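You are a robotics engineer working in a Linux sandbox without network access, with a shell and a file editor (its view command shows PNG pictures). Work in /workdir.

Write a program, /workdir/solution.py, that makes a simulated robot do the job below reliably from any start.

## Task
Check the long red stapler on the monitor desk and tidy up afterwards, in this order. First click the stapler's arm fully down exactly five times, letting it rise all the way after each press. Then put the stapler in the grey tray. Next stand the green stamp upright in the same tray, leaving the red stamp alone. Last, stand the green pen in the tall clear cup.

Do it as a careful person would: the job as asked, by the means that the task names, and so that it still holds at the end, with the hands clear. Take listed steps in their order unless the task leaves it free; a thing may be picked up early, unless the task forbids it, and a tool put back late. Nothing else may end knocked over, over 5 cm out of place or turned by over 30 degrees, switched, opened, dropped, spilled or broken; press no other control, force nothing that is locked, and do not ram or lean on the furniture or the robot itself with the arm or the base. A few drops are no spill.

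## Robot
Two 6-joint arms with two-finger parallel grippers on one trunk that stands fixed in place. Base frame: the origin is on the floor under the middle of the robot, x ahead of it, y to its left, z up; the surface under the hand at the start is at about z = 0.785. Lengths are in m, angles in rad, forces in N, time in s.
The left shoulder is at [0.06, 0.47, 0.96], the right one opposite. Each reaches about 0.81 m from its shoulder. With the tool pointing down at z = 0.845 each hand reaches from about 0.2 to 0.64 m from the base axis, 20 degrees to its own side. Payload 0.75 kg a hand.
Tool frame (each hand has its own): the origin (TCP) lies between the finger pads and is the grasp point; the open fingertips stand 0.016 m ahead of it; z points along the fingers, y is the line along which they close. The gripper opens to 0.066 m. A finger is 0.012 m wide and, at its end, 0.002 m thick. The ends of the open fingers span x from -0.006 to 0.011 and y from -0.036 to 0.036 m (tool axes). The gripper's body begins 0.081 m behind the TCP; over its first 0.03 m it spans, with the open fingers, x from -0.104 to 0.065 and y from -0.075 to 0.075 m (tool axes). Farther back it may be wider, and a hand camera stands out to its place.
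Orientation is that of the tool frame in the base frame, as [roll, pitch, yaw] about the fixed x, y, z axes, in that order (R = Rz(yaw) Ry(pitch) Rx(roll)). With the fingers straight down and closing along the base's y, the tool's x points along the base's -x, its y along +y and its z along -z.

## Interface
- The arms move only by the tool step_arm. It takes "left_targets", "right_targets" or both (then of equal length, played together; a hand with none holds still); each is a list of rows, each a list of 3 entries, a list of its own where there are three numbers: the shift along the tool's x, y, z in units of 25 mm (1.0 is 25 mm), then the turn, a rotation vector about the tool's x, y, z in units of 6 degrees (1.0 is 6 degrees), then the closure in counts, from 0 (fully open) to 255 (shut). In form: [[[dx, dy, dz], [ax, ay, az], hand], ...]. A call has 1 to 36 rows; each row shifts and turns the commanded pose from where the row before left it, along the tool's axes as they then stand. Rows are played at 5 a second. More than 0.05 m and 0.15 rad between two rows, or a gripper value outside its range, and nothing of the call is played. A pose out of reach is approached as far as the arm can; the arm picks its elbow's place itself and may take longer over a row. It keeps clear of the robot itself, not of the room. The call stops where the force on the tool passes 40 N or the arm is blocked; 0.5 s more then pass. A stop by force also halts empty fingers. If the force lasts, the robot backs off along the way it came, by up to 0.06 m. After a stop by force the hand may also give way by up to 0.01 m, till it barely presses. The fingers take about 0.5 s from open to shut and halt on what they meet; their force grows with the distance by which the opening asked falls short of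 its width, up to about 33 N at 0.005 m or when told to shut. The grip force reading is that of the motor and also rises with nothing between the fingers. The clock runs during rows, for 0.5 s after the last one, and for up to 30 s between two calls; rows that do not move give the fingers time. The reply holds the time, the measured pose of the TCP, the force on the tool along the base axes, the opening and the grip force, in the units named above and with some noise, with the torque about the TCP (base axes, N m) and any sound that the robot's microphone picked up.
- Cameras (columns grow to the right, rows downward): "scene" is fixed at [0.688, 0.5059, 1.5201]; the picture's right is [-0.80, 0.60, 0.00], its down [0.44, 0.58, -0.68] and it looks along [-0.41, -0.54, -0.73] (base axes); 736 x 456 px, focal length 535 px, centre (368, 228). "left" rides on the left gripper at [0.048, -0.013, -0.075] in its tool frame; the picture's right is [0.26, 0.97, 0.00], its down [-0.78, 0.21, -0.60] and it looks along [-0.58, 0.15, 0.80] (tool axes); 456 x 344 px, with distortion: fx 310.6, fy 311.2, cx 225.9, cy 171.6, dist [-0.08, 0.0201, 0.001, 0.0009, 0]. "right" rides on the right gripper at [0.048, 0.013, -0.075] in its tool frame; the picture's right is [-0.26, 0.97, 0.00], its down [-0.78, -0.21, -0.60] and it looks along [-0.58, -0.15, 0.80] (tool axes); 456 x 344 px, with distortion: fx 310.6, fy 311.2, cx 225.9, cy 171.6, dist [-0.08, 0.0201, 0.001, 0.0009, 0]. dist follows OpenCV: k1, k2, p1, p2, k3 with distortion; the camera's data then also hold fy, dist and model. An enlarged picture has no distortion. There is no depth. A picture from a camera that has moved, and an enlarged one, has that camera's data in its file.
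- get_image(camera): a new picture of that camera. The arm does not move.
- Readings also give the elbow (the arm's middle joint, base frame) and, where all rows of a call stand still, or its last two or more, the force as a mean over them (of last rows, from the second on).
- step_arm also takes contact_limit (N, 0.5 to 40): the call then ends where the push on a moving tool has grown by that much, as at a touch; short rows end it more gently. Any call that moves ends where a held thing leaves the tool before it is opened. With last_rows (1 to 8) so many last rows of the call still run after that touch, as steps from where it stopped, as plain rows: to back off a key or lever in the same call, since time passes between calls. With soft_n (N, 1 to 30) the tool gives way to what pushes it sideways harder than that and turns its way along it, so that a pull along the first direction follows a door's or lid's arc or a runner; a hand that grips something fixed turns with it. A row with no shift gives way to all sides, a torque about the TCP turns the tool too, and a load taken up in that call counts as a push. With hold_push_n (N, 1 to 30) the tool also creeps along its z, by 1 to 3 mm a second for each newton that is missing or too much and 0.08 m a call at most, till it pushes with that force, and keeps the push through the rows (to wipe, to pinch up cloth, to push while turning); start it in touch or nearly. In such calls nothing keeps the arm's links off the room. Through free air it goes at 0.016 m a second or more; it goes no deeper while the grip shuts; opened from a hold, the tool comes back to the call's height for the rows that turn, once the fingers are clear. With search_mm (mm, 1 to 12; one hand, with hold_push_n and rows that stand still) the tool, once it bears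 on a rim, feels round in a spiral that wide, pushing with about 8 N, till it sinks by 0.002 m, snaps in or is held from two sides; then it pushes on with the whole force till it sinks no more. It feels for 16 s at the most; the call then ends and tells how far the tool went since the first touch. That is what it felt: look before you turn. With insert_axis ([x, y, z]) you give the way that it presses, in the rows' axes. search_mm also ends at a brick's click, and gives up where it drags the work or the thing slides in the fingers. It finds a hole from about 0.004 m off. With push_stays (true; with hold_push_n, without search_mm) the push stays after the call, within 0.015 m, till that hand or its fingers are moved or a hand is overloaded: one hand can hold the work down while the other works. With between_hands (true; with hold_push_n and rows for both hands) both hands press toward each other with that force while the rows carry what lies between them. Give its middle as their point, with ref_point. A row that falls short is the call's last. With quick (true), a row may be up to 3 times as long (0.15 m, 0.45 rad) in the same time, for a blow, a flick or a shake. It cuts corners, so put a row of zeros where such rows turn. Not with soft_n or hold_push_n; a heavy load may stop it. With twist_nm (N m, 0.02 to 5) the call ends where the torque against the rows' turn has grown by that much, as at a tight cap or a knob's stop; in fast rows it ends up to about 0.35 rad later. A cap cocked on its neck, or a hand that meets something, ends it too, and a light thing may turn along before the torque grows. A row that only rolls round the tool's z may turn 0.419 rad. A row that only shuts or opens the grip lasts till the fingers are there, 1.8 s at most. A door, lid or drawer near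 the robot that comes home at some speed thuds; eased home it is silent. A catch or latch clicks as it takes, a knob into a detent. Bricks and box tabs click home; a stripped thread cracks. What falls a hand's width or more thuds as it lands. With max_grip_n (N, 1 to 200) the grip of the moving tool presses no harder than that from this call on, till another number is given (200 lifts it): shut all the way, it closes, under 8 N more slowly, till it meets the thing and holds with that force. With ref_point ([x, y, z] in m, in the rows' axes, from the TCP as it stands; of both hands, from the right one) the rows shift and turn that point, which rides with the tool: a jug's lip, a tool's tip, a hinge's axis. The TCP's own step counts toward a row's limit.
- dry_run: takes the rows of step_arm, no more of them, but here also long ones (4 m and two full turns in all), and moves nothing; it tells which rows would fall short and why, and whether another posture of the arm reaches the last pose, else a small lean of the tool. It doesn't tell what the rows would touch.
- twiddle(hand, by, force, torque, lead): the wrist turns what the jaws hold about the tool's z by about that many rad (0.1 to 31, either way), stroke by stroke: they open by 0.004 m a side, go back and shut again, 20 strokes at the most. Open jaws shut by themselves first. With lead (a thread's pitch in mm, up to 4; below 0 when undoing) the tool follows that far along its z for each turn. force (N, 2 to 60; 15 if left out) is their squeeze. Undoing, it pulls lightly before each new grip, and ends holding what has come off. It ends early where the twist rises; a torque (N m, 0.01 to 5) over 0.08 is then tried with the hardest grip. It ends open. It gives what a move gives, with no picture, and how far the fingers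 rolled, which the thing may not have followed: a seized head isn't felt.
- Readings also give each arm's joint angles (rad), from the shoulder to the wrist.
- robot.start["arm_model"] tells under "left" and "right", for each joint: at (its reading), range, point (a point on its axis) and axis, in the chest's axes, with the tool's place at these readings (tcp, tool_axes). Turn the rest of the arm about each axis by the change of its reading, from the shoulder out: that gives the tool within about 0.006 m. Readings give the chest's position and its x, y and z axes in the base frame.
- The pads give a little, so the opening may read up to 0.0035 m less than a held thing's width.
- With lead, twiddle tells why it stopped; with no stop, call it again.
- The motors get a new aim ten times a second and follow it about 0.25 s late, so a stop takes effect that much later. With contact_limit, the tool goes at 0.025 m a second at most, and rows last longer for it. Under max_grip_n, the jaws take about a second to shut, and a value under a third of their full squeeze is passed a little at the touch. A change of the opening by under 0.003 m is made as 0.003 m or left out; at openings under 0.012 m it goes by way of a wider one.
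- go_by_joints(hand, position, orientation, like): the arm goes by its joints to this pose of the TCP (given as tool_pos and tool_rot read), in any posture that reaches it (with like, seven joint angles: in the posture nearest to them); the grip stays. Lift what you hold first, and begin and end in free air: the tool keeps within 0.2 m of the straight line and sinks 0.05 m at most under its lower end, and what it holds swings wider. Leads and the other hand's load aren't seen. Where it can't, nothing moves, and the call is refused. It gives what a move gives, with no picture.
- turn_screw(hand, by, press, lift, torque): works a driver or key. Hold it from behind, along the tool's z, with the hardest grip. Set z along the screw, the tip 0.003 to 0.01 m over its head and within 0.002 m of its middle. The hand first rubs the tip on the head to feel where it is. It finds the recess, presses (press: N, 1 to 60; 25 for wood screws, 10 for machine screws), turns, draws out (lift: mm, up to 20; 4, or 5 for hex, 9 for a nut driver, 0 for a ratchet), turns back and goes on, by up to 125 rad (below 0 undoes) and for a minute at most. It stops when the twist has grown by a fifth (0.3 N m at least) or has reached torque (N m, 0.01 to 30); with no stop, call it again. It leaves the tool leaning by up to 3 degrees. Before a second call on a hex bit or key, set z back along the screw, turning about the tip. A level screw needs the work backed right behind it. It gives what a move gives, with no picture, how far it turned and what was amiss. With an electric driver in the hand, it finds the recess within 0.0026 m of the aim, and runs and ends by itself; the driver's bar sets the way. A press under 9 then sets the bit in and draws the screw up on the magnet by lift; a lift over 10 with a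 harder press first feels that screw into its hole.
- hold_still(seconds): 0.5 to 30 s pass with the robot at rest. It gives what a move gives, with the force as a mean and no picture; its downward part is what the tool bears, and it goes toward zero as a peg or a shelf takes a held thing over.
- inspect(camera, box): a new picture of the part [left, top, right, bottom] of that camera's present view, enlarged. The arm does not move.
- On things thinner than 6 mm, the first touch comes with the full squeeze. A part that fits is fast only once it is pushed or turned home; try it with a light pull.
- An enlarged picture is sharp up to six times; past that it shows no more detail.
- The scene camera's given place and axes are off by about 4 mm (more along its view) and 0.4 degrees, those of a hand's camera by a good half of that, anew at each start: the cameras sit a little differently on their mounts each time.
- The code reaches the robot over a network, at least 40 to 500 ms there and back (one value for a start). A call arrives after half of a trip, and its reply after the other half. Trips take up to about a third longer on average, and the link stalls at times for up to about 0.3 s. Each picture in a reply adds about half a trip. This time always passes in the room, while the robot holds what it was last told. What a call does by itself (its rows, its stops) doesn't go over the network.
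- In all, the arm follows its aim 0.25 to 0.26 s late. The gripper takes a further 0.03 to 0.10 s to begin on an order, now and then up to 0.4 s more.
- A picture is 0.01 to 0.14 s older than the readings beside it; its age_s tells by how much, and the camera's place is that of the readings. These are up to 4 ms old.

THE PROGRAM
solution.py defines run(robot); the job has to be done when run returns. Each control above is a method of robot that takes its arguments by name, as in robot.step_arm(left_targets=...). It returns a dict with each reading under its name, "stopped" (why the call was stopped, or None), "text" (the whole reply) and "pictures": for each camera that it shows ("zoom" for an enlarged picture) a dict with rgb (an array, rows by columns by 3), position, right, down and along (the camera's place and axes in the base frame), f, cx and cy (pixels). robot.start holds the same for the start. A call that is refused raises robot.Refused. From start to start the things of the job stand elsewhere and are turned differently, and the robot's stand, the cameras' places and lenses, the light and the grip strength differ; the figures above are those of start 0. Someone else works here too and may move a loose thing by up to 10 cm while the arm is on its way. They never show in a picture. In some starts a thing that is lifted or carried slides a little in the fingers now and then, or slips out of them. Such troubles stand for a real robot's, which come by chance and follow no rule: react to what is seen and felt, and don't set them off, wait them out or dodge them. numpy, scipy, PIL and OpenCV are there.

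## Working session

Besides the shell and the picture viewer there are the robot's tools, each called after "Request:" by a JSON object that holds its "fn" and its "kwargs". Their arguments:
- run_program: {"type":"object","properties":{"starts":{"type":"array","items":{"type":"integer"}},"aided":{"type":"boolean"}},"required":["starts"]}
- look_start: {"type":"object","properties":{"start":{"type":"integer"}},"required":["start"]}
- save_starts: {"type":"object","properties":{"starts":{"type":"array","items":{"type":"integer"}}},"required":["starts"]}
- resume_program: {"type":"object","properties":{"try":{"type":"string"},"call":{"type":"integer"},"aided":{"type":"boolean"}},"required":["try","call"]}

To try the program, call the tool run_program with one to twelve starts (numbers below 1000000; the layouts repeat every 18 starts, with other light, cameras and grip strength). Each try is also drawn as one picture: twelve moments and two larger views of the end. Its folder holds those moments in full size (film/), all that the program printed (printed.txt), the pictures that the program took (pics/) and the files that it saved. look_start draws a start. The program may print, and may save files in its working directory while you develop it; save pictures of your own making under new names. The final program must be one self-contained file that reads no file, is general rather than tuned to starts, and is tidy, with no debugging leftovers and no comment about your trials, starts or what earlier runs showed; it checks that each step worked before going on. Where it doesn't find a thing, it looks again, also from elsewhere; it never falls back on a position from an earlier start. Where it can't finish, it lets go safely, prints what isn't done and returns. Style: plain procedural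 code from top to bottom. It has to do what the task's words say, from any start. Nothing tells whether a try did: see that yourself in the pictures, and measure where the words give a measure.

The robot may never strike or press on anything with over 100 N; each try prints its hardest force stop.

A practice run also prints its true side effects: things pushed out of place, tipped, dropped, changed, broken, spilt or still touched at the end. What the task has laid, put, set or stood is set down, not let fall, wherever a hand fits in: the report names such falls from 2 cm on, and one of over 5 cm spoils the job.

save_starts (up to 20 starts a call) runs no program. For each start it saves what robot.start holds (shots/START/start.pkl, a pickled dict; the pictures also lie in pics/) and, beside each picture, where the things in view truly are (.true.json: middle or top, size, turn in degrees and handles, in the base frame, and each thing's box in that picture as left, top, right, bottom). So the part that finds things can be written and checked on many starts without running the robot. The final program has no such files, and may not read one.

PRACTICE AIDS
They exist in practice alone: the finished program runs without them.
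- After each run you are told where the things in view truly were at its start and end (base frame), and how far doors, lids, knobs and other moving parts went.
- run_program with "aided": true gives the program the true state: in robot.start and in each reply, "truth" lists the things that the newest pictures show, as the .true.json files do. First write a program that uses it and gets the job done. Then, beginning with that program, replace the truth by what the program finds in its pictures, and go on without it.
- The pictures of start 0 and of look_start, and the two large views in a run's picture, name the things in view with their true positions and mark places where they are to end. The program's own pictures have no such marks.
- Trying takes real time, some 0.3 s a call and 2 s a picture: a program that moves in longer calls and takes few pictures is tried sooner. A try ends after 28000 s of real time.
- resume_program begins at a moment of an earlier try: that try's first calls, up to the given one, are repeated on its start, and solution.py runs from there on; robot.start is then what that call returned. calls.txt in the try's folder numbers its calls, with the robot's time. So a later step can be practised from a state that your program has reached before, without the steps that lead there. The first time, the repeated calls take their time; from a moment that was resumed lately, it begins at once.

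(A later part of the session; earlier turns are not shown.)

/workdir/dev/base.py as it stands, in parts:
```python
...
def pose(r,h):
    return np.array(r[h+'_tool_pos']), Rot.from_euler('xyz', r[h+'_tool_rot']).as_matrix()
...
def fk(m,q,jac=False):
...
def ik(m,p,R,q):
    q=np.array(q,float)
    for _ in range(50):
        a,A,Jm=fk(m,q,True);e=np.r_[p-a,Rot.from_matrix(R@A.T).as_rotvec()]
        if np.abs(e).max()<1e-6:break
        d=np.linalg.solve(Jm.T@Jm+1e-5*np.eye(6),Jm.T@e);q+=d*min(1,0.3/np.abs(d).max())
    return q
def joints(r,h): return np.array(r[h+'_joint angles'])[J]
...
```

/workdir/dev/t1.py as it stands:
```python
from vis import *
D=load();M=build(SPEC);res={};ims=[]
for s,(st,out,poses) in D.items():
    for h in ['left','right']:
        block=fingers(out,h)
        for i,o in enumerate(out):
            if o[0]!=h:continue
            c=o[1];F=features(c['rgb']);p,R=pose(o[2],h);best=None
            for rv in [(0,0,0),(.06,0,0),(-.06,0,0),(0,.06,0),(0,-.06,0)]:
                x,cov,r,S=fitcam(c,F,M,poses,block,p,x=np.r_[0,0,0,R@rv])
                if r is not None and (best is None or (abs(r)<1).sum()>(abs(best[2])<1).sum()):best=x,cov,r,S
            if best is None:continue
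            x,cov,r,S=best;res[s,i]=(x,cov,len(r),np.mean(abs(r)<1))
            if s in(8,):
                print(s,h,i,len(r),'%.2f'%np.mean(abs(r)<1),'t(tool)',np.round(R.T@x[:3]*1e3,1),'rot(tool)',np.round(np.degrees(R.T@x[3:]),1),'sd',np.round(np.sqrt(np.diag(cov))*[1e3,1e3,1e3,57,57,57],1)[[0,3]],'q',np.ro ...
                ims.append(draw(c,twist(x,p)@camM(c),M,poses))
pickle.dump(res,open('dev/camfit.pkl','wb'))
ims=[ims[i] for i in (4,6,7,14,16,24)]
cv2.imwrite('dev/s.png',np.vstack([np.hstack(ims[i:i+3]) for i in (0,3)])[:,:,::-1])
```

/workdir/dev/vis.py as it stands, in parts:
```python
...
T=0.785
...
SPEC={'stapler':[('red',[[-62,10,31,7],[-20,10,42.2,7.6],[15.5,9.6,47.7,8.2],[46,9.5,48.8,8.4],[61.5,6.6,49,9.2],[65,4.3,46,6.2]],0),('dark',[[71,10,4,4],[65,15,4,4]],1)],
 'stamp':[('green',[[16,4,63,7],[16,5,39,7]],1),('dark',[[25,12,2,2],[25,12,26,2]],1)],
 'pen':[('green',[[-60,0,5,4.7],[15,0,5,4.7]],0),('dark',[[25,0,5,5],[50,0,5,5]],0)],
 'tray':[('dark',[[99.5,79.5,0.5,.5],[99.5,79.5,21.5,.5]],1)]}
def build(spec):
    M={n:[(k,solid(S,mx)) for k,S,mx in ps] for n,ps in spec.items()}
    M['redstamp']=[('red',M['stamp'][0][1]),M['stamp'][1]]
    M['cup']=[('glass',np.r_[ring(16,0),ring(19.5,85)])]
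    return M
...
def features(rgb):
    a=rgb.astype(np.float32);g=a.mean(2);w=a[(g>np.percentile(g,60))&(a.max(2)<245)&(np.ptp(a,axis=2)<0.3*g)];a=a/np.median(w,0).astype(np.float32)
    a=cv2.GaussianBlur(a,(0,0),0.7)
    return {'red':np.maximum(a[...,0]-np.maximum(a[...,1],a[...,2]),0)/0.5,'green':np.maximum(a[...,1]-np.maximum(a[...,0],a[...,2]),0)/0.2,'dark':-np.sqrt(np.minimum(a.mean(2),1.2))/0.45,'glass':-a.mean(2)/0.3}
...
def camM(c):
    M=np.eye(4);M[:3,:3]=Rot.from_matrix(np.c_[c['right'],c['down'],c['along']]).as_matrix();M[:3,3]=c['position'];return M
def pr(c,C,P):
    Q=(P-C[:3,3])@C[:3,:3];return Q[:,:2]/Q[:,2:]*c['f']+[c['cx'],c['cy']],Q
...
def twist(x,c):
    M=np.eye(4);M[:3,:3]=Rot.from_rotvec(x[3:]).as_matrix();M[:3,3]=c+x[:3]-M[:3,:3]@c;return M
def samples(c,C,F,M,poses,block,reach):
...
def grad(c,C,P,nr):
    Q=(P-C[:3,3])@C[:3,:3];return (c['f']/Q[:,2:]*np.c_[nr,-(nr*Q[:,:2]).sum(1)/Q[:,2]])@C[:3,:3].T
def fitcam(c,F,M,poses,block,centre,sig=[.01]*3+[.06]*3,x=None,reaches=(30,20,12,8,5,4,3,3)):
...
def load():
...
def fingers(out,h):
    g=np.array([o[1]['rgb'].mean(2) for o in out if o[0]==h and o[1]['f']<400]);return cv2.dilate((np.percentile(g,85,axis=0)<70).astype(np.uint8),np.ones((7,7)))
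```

View /workdir/dev/s.png

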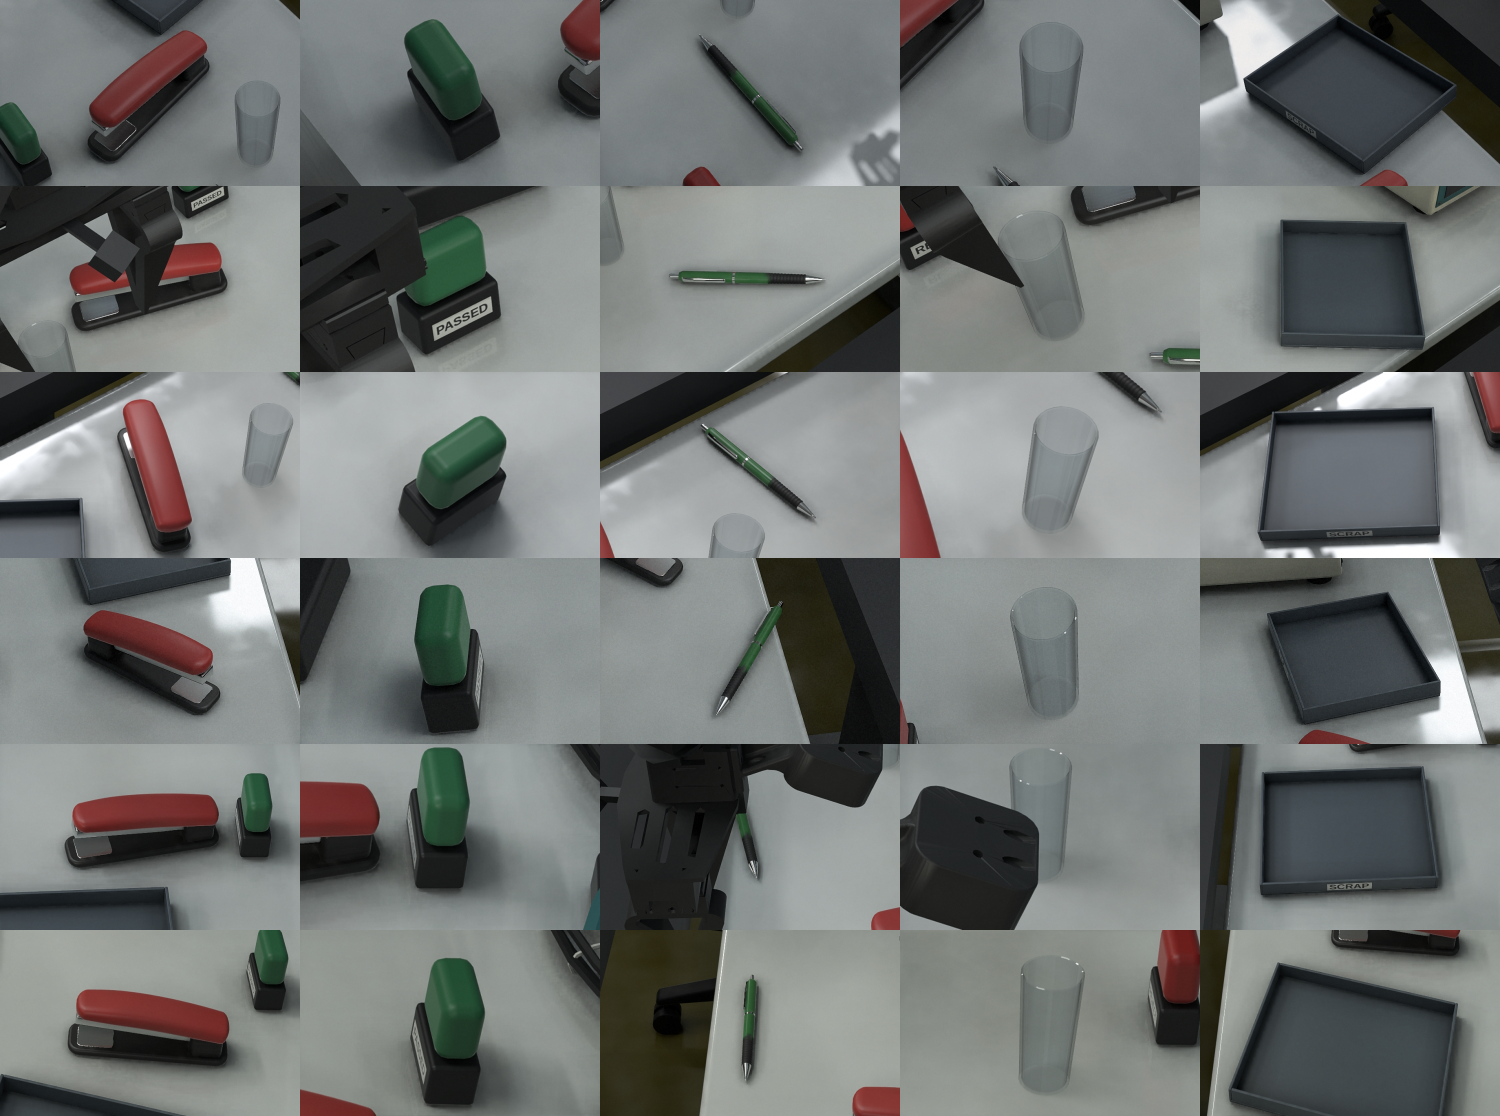

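```bash
cd /workdir; time python3 dev/t1.py
```

```text
8 left 6 261 0.77 t(tool) [2.3 1.1 7.3] rot(tool) [ 0.1 -0.3  1. ] sd [0.9 0.2] q [ 1.   0.7  0.8 -0.1  1.9  0.3]
8 left 7 287 0.75 t(tool) [-0.4  5.9  7.1] rot(tool) [ 1.6 -0.2  0.9] sd [0.5 0.2] q [0.8 0.4 1.5 0.3 1.2 0.5]
8 left 8 238 0.76 t(tool) [-4.   5.7  7.5] rot(tool) [ 0.9 -0.2  0.9] sd [1.6 0.3] q [0.9 0.1 1.7 0.3 1.  1.5]
8 left 9 226 0.77 t(tool) [ 2.4  3.8 12.2] rot(tool) [-0.4 -0.5  1.2] sd [0.7 0.3] q [ 1.4  0.5  1.2 -0.4  1.6  1.2]
8 left 10 332 0.68 t(tool) [ 2.5 -1.9  6.3] rot(tool) [ 0.3 -1.1  0.5] sd [1.5 0.1] q [ 0.7  0.1  1.7 -0.   1.  -1.5]
8 left 11 247 0.82 t(tool) [-1.7  1.1  6.8] rot(tool) [ 0.2  0.3 -0.1] sd [1.3 0.2] q [ 0.9 -0.2  2.2 -0.1  0.7  0.1]
8 left 12 268 0.84 t(tool) [-0.6  1.1  6.9] rot(tool) [-0.1  0.5 -0. ] sd [1.7 0.1] q [ 1.1 -0.2  2.3 -0.5  0.6  0.4]
8 left 13 300 0.73 t(tool) [-0.9  1.8  6.3] rot(tool) [ 0.9 -0.3  0.6] sd [1.7 0.2] q [ 0.7  0.2  1.4  0.2  1.4 -0.2]
8 left 14 259 0.91 t(tool) [-0.9  5.2  1.1] rot(tool) [0.8 0.6 1.3] sd [1.3 0.2] q [0.8 0.8 0.4 0.2 2.  0.6]
8 left 15 288 0.71 t(tool) [-3.8  9.2  5.4] rot(tool) [2.1 0.9 1. ] sd [0.9 0.1] q [0.6 0.8 0.8 0.5 1.7 1. ]
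8 left 16 312 0.88 t(tool) [-1.5  1.7  6.4] rot(tool) [0.3 0.7 0.2] sd [0.7 0.1] q [ 1.3  0.1  1.8 -0.4  1.3  0.6]
8 left 17 332 0.84 t(tool) [-2.6  3.2  4.5] rot(tool) [0.4 0.4 1. ] sd [1.  0.2] q [0.9 0.7 0.7 0.1 1.9 1.1]
8 left 18 200 0.83 t(tool) [ 3.4  7.5 -1.5] rot(tool) [1.  0.6 0.5] sd [0.7 0.2] q [ 1.  -0.   2.  -0.   0.8  0.5]
8 left 19 287 0.84 t(tool) [-2.4  3.   7.9] rot(tool) [0.9 0.  0.3] sd [1.  0.2] q [ 0.9 -0.1  1.9  0.1  1.1  0.1]
8 right 20 331 0.58 t(tool) [ 5.  21.9 -5.8] rot(tool) [-3.3 -0.6  2.8] sd [1.5 0.6] q [0.8 0.2 1.4 0.  1.4 0.4]
8 right 21 318 0.80 t(tool) [-3.4 17.2  5.7] rot(tool) [-2.4 -6.   2. ] sd [0.9 0.6] q [ 1.   0.8  0.7 -0.5  1.8 -0.8]
8 right 22 378 0.69 t(tool) [-10.6  11.9  -5.7] rot(tool) [-0.1 -4.2  3.8] sd [0.9 0.2] q [ 0.8  0.   1.7 -0.2  1.2 -1. ]
8 right 23 235 0.72 t(tool) [ 7.9  1.3 -5.1] rot(tool) [-1.2  5.4  1.5] sd [1.2 0.3] q [0.8 0.8 0.7 0.2 1.6 1.8]
8 right 24 374 0.76 t(tool) [11.3  7.8 -2.3] rot(tool) [-5.   2.7  0.3] sd [0.5 0.2] q [ 1.1  0.8  0.6 -0.3  1.9  0.9]
8 right 25 322 0.65 t(tool) [-6.5 15.5 -0.9] rot(tool) [-1.8 -4.   3.5] sd [1.2 0.2] q [ 0.9  0.2  1.6 -0.1  1.2 -0.5]
8 right 26 319 0.77 t(tool) [ 3.3 16.4 -6.6] rot(tool) [-4.3 -0.3  3.7] sd [0.9 0.2] q [ 0.8 -0.1  1.9  0.1  1.2  0.5]
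8 right 27 252 0.82 t(tool) [12.3 -3.8 -2.7] rot(tool) [-0.7  3.9  3.3] sd [1.5 0.2] q [ 1.1  0.1  1.6 -0.3  1.1  2. ]
8 right 28 287 0.77 t(tool) [16.7 -0.  -8. ] rot(tool) [-5.8  2.3  0.6] sd [2.1 0.5] q [0.6 0.5 0.9 0.5 1.7 1.2]
8 right 29 357 0.71 t(tool) [ -7.5  12.6 -12.8] rot(tool) [-2.7 -2.4  4.1] sd [0.7 0.3] q [ 0.6  0.2  1.7  0.3  1.1 -0.2]
8 right 30 478 0.76 t(tool) [ 1.6 12.6 -6.1] rot(tool) [-4.1 -4.4  2.2] sd [0.4 0.1] q [ 0.7  0.6  1.1  0.2  1.5 -0.2]
8 right 31 382 0.71 t(tool) [13.9  4.1 -0.9] rot(tool) [-2.2  4.1  3.1] sd [0.4 0.2] q [ 1.3  0.4  1.5 -0.4  1.3  1.4]
8 right 32 351 0.78 t(tool) [15.7 10.  -5.9] rot(tool) [-2.8  3.2  2.4] sd [0.7 0.4] q [ 1.   0.4  1.3 -0.1  1.5  1.2]
8 right 33 294 0.78 t(tool) [-1.9  8.9 -3.6] rot(tool) [-1.  -3.2  5.3] sd [1.  0.2] q [ 0.8  0.1  1.9 -0.1  0.7 -0.4]
real	0m35.359s
user	0m34.712s
sys	0m0.592s
```

```bash
cd /workdir; cat > dev/t2.py <<'EOF'
from vis import *
D=load();res=pickle.load(open('dev/camfit.pkl','rb'))
for s,(st,out,poses) in D.items():
    for h in ['left','right']:
        m=st['arm_model'][h];A=[];b=[];W=[];raw=[]
        for i,o in enumerate(out):
            if o[0]!=h or (s,i) not in res:continue
            x,cov,n,fr=res[s,i]
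            if fr<0.55 or n<200:continue
            q=joints(o[2],h);p,R,Jm=fk(m,q,True)
            Z=np.zeros((3,3));A.append(np.c_[Jm,np.block([[R,Z],[Z,R]]),np.eye(6)]);b.append(x);raw.append(x)
            W.append(np.linalg.inv(np.linalg.cholesky(cov*4+np.diag([.001**2]*3+[.003**2]*3))))
        sig=np.r_[[.05]*6,[.003]*3,[.005]*3,[.002]*3,[.002]*3]
        wt=np.ones(len(A))
        for it in range(5):
            AA=np.vstack([w*Wi@a for w,Wi,a in zip(wt,W,A)]+[np.diag(1/sig)]);bb=np.concatenate([w*Wi@a for w,Wi,a in zip(wt,W,b)]+[0*sig])
            z=np.linalg.lstsq(AA,bb,rcond=None)[0];r=np.array([bi-a@z for a,bi in zip(A,b)]);e=np.array([np.linalg.norm(Wi@ri) for Wi,ri in zip(W,r)]);wt=1/np.sqrt(1+(e/4)**2)
        raw=np.array(raw)
        print(s,h,len(A),'dq',np.round(np.degrees(z[:6]),1),'mount',np.round(z[6:9]*1e3,1),'base',np.round(z[12:15]*1e3,1),'| raw mm',np.round(np.median(raw[:,:3],0)*1e3,0),'deg %.1f'%np.degrees(np.median(np.linalg.norm(raw[:,3:],axis=1))),'| res mm',np.round(np.median(abs(r[:,:3]),0)*1.5e3,1),'deg',np.round(np.degrees(np.median(abs(r[:,3:]),0))*1.5,2))
EOF
python3 dev/t2.py
```

```text
0 left 14 dq [ 0.4 -0.1  0.3 -1.8  0.1 -2.9] mount [ 2.1 -2.5  1.5] base [ 0.9 -1.5 -0.6] | raw mm [-1. -1. -2.] deg 4.2 | res mm [3.9 2.7 4.3] deg [0.64 1.13 0.33]
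0 right 13 dq [ 0.2  0.8 -1.2  0.2  1.  -4.4] mount [ 2.3  0.1 -4.9] base [ 1.3  0.2 -0.2] | raw mm [1. 1. 4.] deg 4.8 | res mm [3.5 2.2 3. ] deg [0.61 0.68 0.31]
1 left 14 dq [-0.4 -0.8  0.4  2.3 -1.7 -1.9] mount [ 1.1  0.9 -1.4] base [-3.4  4.3 -3. ] | raw mm [-6.  1.  1.] deg 3.5 | res mm [2.2 3.2 1.6] deg [0.57 0.29 0.36]
1 right 12 dq [ 0.7  0.2 -0.2 -0.3 -2.   2.2] mount [ 0.5 -1.6 -3.1] base [-1.4 -0.2  1.3] | raw mm [-1.  7.  4.] deg 2.7 | res mm [1.5 2.1 1.6] deg [0.25 0.39 0.19]
5 left 14 dq [-0.1 -0.4  0.7  0.6 -1.6  0.3] mount [1.3 0.9 2.3] base [-1.9  1.3 -1.7] | raw mm [-4.  0. -5.] deg 2.0 | res mm [5.3 1.3 1.2] deg [0.25 0.44 0.4 ]
5 right 13 dq [-0.9  0.6 -1.2  2.2  2.9 -1.3] mount [-0.7 -0.7 -2.1] base [-0.3 -1.   0. ] | raw mm [-4. -2.  4.] deg 3.4 | res mm [4.7 4.2 4.1] deg [1.14 1.5  0.51]
8 left 14 dq [-0.5 -0.1  0.   0.8  0.4 -1.3] mount [-1.7  1.4  5.3] base [-0.3  0.3 -1.7] | raw mm [ 2.  3. -6.] deg 1.2 | res mm [1.3 3.  1.9] deg [0.39 0.31 0.33]
8 right 14 dq [-1.  -0.1 -0.4  4.9 -1.7  0.7] mount [ 0.5  3.2 -2. ] base [-6.9 -4.2 -0.9] | raw mm [-12.   6.   3.] deg 5.7 | res mm [3.2 3.  2.4] deg [0.62 0.67 0.32]
11 left 14 dq [ 1.1  0.1 -0.3 -3.   0.1  2. ] mount [-0.9  0.4  1.3] base [-1.   0.4 -0.6] | raw mm [-1. -2. -0.] deg 3.5 | res mm [2.1 2.4 3.3] deg [0.55 0.44 0.31]
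11 right 14 dq [ 1.9  0.7 -0.8 -5.2  0.2  3. ] mount [-0.7  0.  -0.4] base [0.  2.4 0.4] | raw mm [3. 8. 2.] deg 5.8 | res mm [2.9 1.9 1.5] deg [0.67 0.53 0.28]
14 left 12 dq [-0.  -0.8  0.6  0.9 -1.   1.2] mount [-3.3  0.7  4.3] base [-2.   3.6 -2. ] | raw mm [-4.  0. -4.] deg 2.8 | res mm [1.9 1.3 3.8] deg [0.51 0.51 0.58]
14 right 14 dq [ 0.7  0.8 -0.8 -1.9 -0.4  0.1] mount [ 2.4  0.3 -2.6] base [-2.2 -0.1  0.1] | raw mm [-2.  2. -0.] deg 2.5 | res mm [7.7 1.7 2.3] deg [0.84 1.09 0.51]
```

View /workdir/dev/s.png

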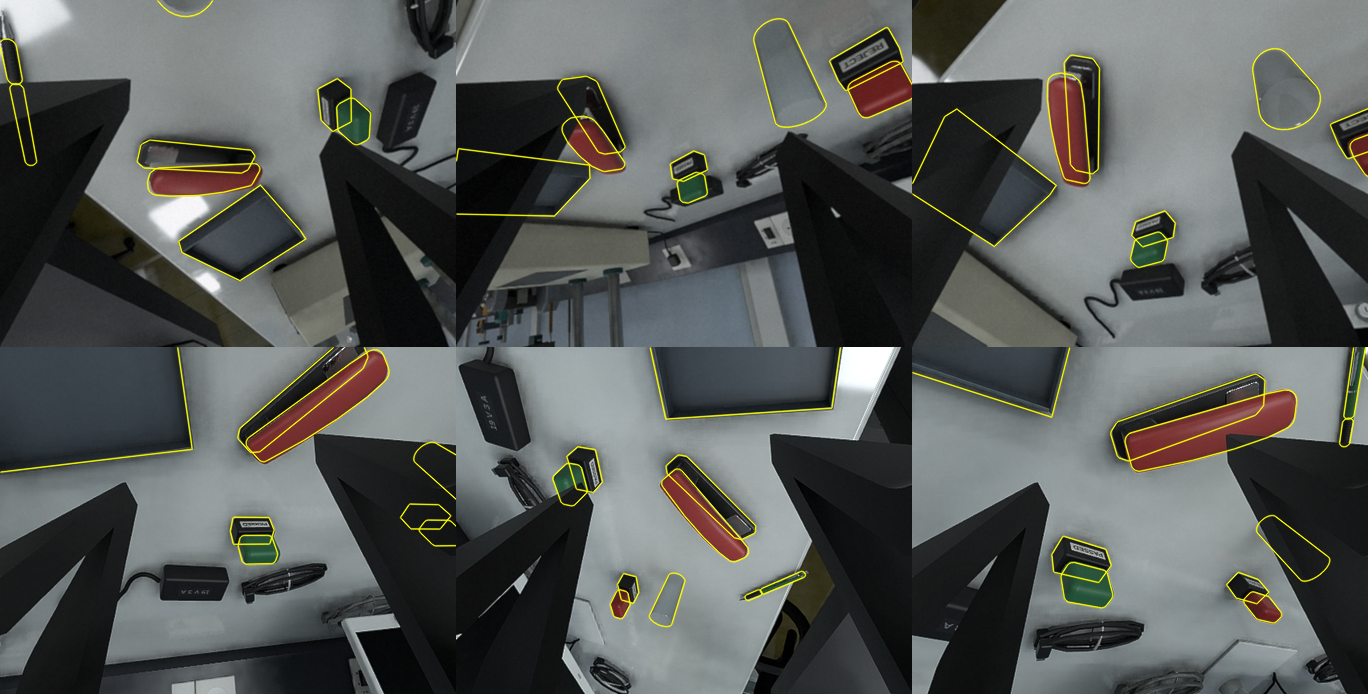

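```bash
cd /workdir; cat > dev/t3.py <<'EOF'
from vis import *
import scipy.sparse as sp, scipy.sparse.linalg as sl, copy
D=load();res=pickle.load(open('dev/camfit.pkl','rb'));spec=copy.deepcopy(SPEC)
pics=[];X={};idx={};prior=[]
def var(key,sig):
    if key not in idx: idx[key]=len(prior)+np.arange(len(sig));prior.extend(sig);X[key]=np.zeros(len(sig))
    return idx[key]
M=build(spec)
for s,(st,out,poses) in D.items():
    bl={h:fingers(out,h) for h in['left','right']}
    for n in poses:var((s,n),[.0004,.0004,.005])
    var((s,'scene'),[.004]*3+[.007]*3);c=out[0][1];cen=c['position']
    X[s,'scene']=fitcam(c,features(c['rgb']),M,poses,np.zeros(c['rgb'].shape[:2],np.uint8),cen,[.004]*3+[.007]*3,reaches=(12,8,5,3,3))[0]
    for i,o in enumerate(out):
        c=o[1]
        if i<6: pics.append((s,(s,'scene'),c,cen,np.zeros(c['rgb'].shape[:2],np.uint8),features(c['rgb'])))
        elif (s,i) in res and res[s,i][3]>0.55 and res[s,i][2]>200:
            var((s,i),[.02]*3+[.1]*3);X[s,i]=res[s,i][0].copy();pics.append((s,(s,i),c,pose(o[2],o[0])[0],bl[o[0]],features(c['rgb'])))
for n,ps in spec.items():
    for pi,(k,S,mx) in enumerate(ps):var((n,pi),[.003]*(4*len(S)))
for k in['red','green','dark']:var(k,[1.])
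for it,reach in enumerate([8,5,4,3,3]):
    sp2={n:[(k,np.array(S)+X[n,pi].reshape(-1,4)*1e3,mx) for pi,(k,S,mx) in enumerate(ps)] for n,ps in spec.items()};M=build(sp2)
    Hs=np.diag(1/np.square(prior));x0=np.concatenate([X[k] for k in idx]);b=-x0/np.square(prior);stat={}
    for s,key,c,cen,block,F in pics:
        poses={n:twist(np.r_[X[s,n][:2],0,0,0,X[s,n][2]],P[:3,3])@P for n,P in D[s][2].items()};C=twist(X[key],cen)@camM(c)
        for n,pi,P,uv,nr,e,w in samples(c,C,F,M,poses,block,reach):
            g=grad(c,C,P,nr);O=poses[n];base=n.replace('redstamp','stamp');_,S,mx=sp2[base][pi];kind=M[n][pi][0]
            gl=g@O[:3,:3];sg=np.c_[np.sign(gl[:,0]) if mx else np.ones(len(g)),np.sign(gl[:,1]),np.ones(len(g))];ga=np.c_[gl*sg,np.linalg.norm(g,axis=1)]
            j=np.argmax(ga@S.T,1);Js=np.zeros((len(g),len(S),4));Js[np.arange(len(g)),j]=ga
            Jm=np.c_[-g,-np.cross(P-cen,g),g[:,:2],np.cross(P-O[:3,3],g)[:,2],Js.reshape(len(g),-1),np.ones(len(g))]
            ii=np.r_[idx[key],idx[s,n],idx[base,pi],idx[kind]];e=e-X[kind][0];w=w/(1+(e/(reach/4))**2)/3
            Hs[np.ix_(ii,ii)]+=Jm.T@(Jm*w[:,None]);b[ii]+=Jm.T@(w*e);stat.setdefault((base,pi),[]).append(e)
    d=np.linalg.solve(Hs,b)
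    for k in idx:X[k]=X[k]+d[idx[k]]
print({k:round(np.median(abs(np.concatenate(v))),2) for k,v in stat.items()})
for n,ps in spec.items():
    for pi,(k,S,mx) in enumerate(ps):print(n,k,np.round(np.array(S)+X[n,pi].reshape(-1,4)*1e3,1).tolist())
print({k:X[k] for k in['red','green','dark']})
for s in D:print(s,np.round(X[s,'scene'][:3]*1e3,1),np.round(np.degrees(X[s,'scene'][3:]),2))
cov=np.linalg.inv(Hs)
pickle.dump({k:(X[k],cov[np.ix_(idx[k],idx[k])],999,1) for k in idx if isinstance(k,tuple) and isinstance(k[0],int) and isinstance(k[1],int)},open('dev/camfit2.pkl','wb'))
pickle.dump(X,open('dev/X.pkl','wb'))
EOF
time python3 dev/t3.py; sed -i 's/camfit.pkl/camfit2.pkl/' dev/t2.py; python3 dev/t2.py | cut -d'|' -f1,3
```

```text
{('stamp', 0): np.float64(0.2), ('stamp', 1): np.float64(0.24), ('pen', 0): np.float64(0.31), ('pen', 1): np.float64(1.38), ('stapler', 0): np.float64(0.22), ('stapler', 1): np.float64(0.2), ('tray', 0): np.float64(0.72)}
stapler red [[-62.8, 7.5, 34.5, 9.7], [-21.1, 10.4, 44.8, 7.7], [16.8, 8.4, 48.8, 10.1], [45.1, 8.8, 50.3, 8.7], [58.4, 6.8, 50.6, 9.2], [60.8, 2.3, 49.7, 8.1]]
stapler dark [[67.4, 9.0, 4.0, 7.4], [64.2, 13.7, 3.7, 5.3]]
stamp green [[15.7, 3.8, 61.7, 8.0], [15.9, 3.9, 37.5, 8.1]]
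stamp dark [[23.9, 11.1, 2.6, 2.9], [23.7, 10.8, 26.5, 3.0]]
pen green [[-58.3, -0.4, 5.5, 4.4], [14.5, -0.2, 5.2, 5.1]]
pen dark [[20.6, -3.1, 2.9, 4.6], [49.9, -2.2, 3.1, 4.2]]
tray dark [[98.4, 79.8, -1.7, -1.9], [97.5, 77.5, 21.6, 0.1]]
{'red': array([-0.5134]), 'green': array([-0.4506]), 'dark': array([-0.2757])}
0 [-3.1  0.7 -3.7] [ 0.21 -0.16  0.11]
1 [-1.   2.8  1.4] [-0.34  0.22 -0.02]
5 [-3.  3. -5.] [-0.06  0.32 -0.02]
8 [-1.7 -4.  -3.1] [-0.07  0.    0.01]
11 [-3.   1.2 -3. ] [-0.52 -0.14 -0.48]
14 [ 1.9  5.5 -1.5] [-0.05  0.02 -0.06]
0 left 14 dq [ 0.4  0.3 -0.1 -1.8  0.4 -2.9] mount [ 1.2 -1.9  0.8] base [ 1.2 -1.7  0.2] | res mm [0.9 0.6 1.1] deg [0.16 0.35 0.11]
0 right 13 dq [ 0.2  0.1 -0.6  0.1  0.7 -4.3] mount [ 2.   0.4 -1.3] base [ 0.1 -0.8 -0.6] | res mm [1.4 0.8 1.7] deg [0.32 0.35 0.17]
1 left 14 dq [-0.5 -0.3  0.2  2.3 -1.7 -1.7] mount [ 0.1  0.6 -2.9] base [-3.2  2.7 -0.1] | res mm [1.  0.8 0.7] deg [0.12 0.23 0.13]
1 right 12 dq [ 0.7 -0.3  0.2 -0.2 -2.3  2.2] mount [-0.6 -1.7 -0.7] base [-1.6 -1.4  0.1] | res mm [1.7 0.9 1.2] deg [0.18 0.48 0.2 ]
5 left 14 dq [-0.1 -0.1  0.6  0.5 -1.6  0.4] mount [-0.5  0.5  0.7] base [-2.   0.7 -0.2] | res mm [1.8 0.9 1. ] deg [0.23 0.38 0.1 ]
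5 right 13 dq [-1.4  0.3 -0.8  2.9  2.8 -1.9] mount [-0.5 -2.4 -0.6] base [ 1.9 -1.3 -0.7] | res mm [3. 1. 1.] deg [0.21 0.29 0.3 ]
8 left 13 dq [-0.3 -0.1  0.1  0.7  0.5 -0.9] mount [-3.2  0.1  4.1] base [ 1.7  0.1 -0.6] | res mm [0.6 0.4 0.5] deg [0.16 0.16 0.09]
8 right 14 dq [-1.2 -0.2 -0.3  5.2 -1.8  0.5] mount [ 0.9  2.  -1.9] base [-5.2 -5.3 -1.7] | res mm [1.  1.4 1.1] deg [0.24 0.16 0.34]
11 left 13 dq [ 1.1  0.5 -0.5 -3.1  0.1  2.1] mount [-0.7  1.4 -0.3] base [-1.  -0.5 -0.5] | res mm [1.2 0.3 1.3] deg [0.12 0.39 0.16]
11 right 14 dq [ 1.7  0.2 -0.3 -5.1 -0.1  2.9] mount [-1.3  0.9  0.8] base [ 0.8  2.  -0.8] | res mm [1.3 1.1 1. ] deg [0.24 0.42 0.17]
14 left 12 dq [-0.2 -0.2  0.   0.9 -0.6  1.1] mount [-4.   0.6  2.2] base [-0.7  1.6 -0.9] | res mm [1.2 0.8 1.1] deg [0.07 0.28 0.18]
14 right 14 dq [ 0.7  0.2 -0.1 -1.8 -0.7  0.2] mount [ 1.2 -0.5 -1.8] base [-1.  -0.  -0.1] | res mm [1.1 0.8 1.1] deg [0.29 0.28 0.09]
real	0m15.070s
user	0m14.360s
sys	0m0.980s
```

```bash
cd /workdir
cat > dev/t4.py <<'EOF'
from vis import *
D=load();rows={h:[] for h in['left','right']}
for s,(st,out,poses) in D.items():
    for h in rows:
        m=st['arm_model'][h];prev=None;E=[];L=[]
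        for o in out:
            if o[0]!=h:continue
            q=joints(o[2],h);p,R=fk(m,q);p2,R2=pose(o[2],h);E.append(np.r_[(p2-p)*1e3,np.degrees(Rot.from_matrix(R2@R.T).as_rotvec())])
            cmd=o[2]['cmd'];qc=ik(m,*cmd,q)
            if prev is not None:
                w=Rot.from_matrix(cmd[1].T@prev[1]).as_rotvec();qb=ik(m,cmd[0]+0.15*(prev[0]-cmd[0]),cmd[1]@Rot.from_rotvec(.15*w).as_matrix(),qc)
                L.append(np.degrees(np.r_[qc-q,qc-qb]))
            prev=cmd
        L=np.array(L);f=lambda j,sg:(lambda v:'%5.2f~%.2f'%(np.median(v),np.std(v)) if len(v) else '   --     ')(L[sg*L[:,6+j]>0.7,j])
        print(s,h[0],'fk',np.round(np.abs(E).max(0)[[0,1,2,4]],1),' | '.join(f(j,1)+' '+f(j,-1) for j in range(6)))
for s in [0,1,5]:
  for h in rows:
    m=D[s][0]['arm_model'][h];P=np.array(m['point']);print(P[1],np.linalg.norm(P[3]-P[1]),np.linalg.norm(P[5]-P[3]),np.array(m['tool_axes'])@(np.array(m['tcp'])-P[5]),'upper from vertical',np.arccos((P[3]-P[1])[2]/np.linalg.norm(P[3]-P[1]))-m['at'][1])
EOF
python3 dev/t4.py
cat > dev/t5.py <<'EOF'
from vis import *
import json,itertools
X=pickle.load(open('dev/X.pkl','rb'));D=load()
def box(x,y,z):return np.array(list(itertools.product(x,y,z)))*1e-3
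def hand(w):
    f=np.r_[box([-4,8],[w/2,w/2+3],[16]),box([-14,19],[w/2,w/2+24],[-45]),box([-14,19],[w/2,w/2+24],[-81])]
    return [f,f*[1,-1,1],box([-24,30],[-75,75],[-81,-111]),box([-104,-55],[-23,23],[-81,-128]),box([38,65],[-25,25],[-73,-100]),box([-30,30],[-30,30],[-111,-220])]
def wire(im,c,C,parts,sc=1):
    for P in parts:
        uv,Q=pr(c,C,P)
        if Q[:,2].min()>0.005: cv2.polylines(im,[cv2.convexHull((uv*sc).astype(np.int32))],True,(255,255,0),1)
def Tm(r,h):
    M=np.eye(4);M[:3,3],M[:3,:3]=pose(r,h);return M
ims=[]
for s in [1,11]:
    st,out,poses=D[s];c=st['pictures']['scene'];C=twist(X[s,'scene'],c['position'])@camM(c);im=cv2.resize((255*(c['rgb']/255.)**.55).astype(np.uint8),None,fx=3,fy=3,interpolation=cv2.INTER_CUBIC)
    for h in['left','right']:
        A=Tm(st,h);wire(im,c,C,[P@A[:3,:3].T+A[:3,3] for P in hand(66)],3)
    u,v=(pr(c,C,Tm(st,'right')[None,:3,3]+[0,0,.06])[0][0]*3).astype(int);ims.append(im[max(0,v-230):max(0,v-230)+480,u-300:u+300])
top=np.hstack(ims);ims=[]
for s in [5,8]:
    st,out,poses=D[s];c=out[0][1];C=twist(X[s,'scene'],c['position'])@camM(c);im=c['rgb'].copy();S=np.r_[poses['stamp'][:2,3],T]
    mon=np.r_[box([67,100],[120,890],[122]),box([128,160],[120,890],[559])]
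    wire(im,c,C,[S+P for P in [mon,box([-190,180],[-390,-700],[0,105]),box([-310,500],[-900,900],[0])]]);ims.append(cv2.resize(im,(600,372)))
cv2.imwrite('dev/s.png',np.vstack([top,np.hstack(ims)])[:,:,::-1])
EOF
python3 dev/t5.py
```

```text
0 l fk [0.6 0.4 0.7 0.1]  0.04~0.04 -0.05~0.15 |  0.64~0.25 -1.42~0.29 |  0.37~0.25 -0.47~0.35 | -0.14~0.32  0.05~0.05 |  0.23~0.22 -0.27~0.29 |  0.12~0.17 -0.26~0.22
0 r fk [0.7 0.5 0.8 0.1]  0.15~0.03  0.08~0.05 |  0.57~0.25 -1.84~0.44 |  0.84~0.46 -0.36~0.32 | -0.21~0.28 -0.25~0.24 |  0.19~0.18 -0.02~0.29 |  0.19~0.12  0.01~0.24
1 l fk [0.5 0.4 0.6 0.1]  0.12~0.12 -0.09~0.07 |  0.56~0.62 -1.16~0.21 |  0.03~0.18 -0.82~0.59 | -0.00~0.22  0.07~0.19 |  0.41~0.16 -0.17~0.58 | -0.22~0.18 -0.27~0.09
1 r fk [0.8 0.5 0.8 0.1]  0.03~0.15 -0.01~0.07 |  0.43~0.24 -1.35~0.11 |  0.28~0.13 -0.11~0.41 | -0.34~0.19 -0.29~0.30 |  0.08~0.24 -0.14~0.20 |  0.39~0.38 -0.02~0.20
5 l fk [0.5 0.5 0.7 0.1]  0.05~0.18 -0.18~0.24 |  0.73~0.23 -0.71~0.20 | -0.06~0.20 -0.50~0.41 |  0.04~0.31 -0.01~0.19 |  0.35~0.21 -0.00~0.14 |  0.12~0.16 -0.21~0.38
5 r fk [0.7 0.6 0.4 0.1] -0.02~0.21 -0.09~0.10 |  0.28~0.36 -1.25~0.15 |  0.43~0.13 -0.29~0.59 |  0.20~0.11 -0.02~0.17 |  0.02~0.41 -0.31~0.22 |  0.26~0.13 -0.12~0.21
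8 l fk [0.5 0.6 0.7 0.1] -0.05~0.13 -0.18~0.05 |  0.67~0.33 -1.20~0.44 |  0.28~0.31 -0.62~0.33 |  0.13~0.05  0.17~0.20 |  0.38~0.20 -0.43~0.31 | -0.09~0.30 -0.37~0.17
8 r fk [0.6 0.6 0.6 0.1]  0.05~0.17 -0.10~0.14 |  0.51~0.27 -1.14~0.32 |  0.32~0.65 -0.31~0.39 |  0.04~0.15  0.05~0.10 |  0.00~0.06 -0.39~0.34 |  0.23~0.35 -0.02~0.26
11 l fk [0.5 0.3 0.6 0.1]  0.08~0.09 -0.07~0.11 |  0.58~0.18 -1.24~0.52 |  0.24~0.30 -0.47~0.26 | -0.08~0.21 -0.03~0.23 |  0.17~0.11  0.12~0.33 |  0.35~0.33  0.03~0.33
11 r fk [0.6 0.5 0.7 0.1]  0.12~0.12 -0.03~0.08 |  0.79~0.20 -1.01~0.49 |  0.32~0.07 -0.60~0.21 | -0.18~0.21 -0.11~0.21 |  0.29~0.14 -0.26~0.02 |  0.07~0.34 -0.16~0.18
14 l fk [0.7 0.3 0.7 0.1] -0.01~0.14 -0.03~0.10 |  0.79~0.22 -0.98~0.00 |  0.20~0.24 -0.87~0.56 | -0.01~0.30  0.00~0.20 |  0.68~0.37 -0.15~0.24 |  0.30~0.32  0.05~0.25
14 r fk [0.5 0.6 1.2 0.1] -0.04~0.13 -0.20~0.08 |  0.65~0.20 -1.88~0.46 |  0.26~0.36 -0.59~0.30 |  0.28~0.25  0.02~0.20 |  0.01~0.20 -0.26~0.24 |  0.02~0.24 -0.36~0.28
[0.06 0.47 0.  ] 0.3058291843496954 0.3000132330414777 [ 0.0001 -0.      0.1998] upper from vertical 0.19588221525381871
[ 0.06 -0.47  0.  ] 0.30581021892670623 0.299991816555052 [ 0.0001 -0.      0.1997] upper from vertical 0.1959756560221459
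[0.06 0.47 0.  ] 0.3057977109136038 0.3000906696316965 [0.0001 0.     0.1997] upper from vertical 0.1958631327950499
[ 0.06 -0.47  0.  ] 0.30580680175561825 0.3000065832611011 [0.     0.     0.1997] upper from vertical 0.19583241851875377
[0.06 0.47 0.  ] 0.3058288573696079 0.2999888831273586 [ 0.0001 -0.      0.1997] upper from vertical 0.19606737126360044
[ 0.06 -0.47  0.  ] 0.3058595265804222 0.29992422376326994 [0.     0.0001 0.1997] upper from vertical 0.19594525702149176
```

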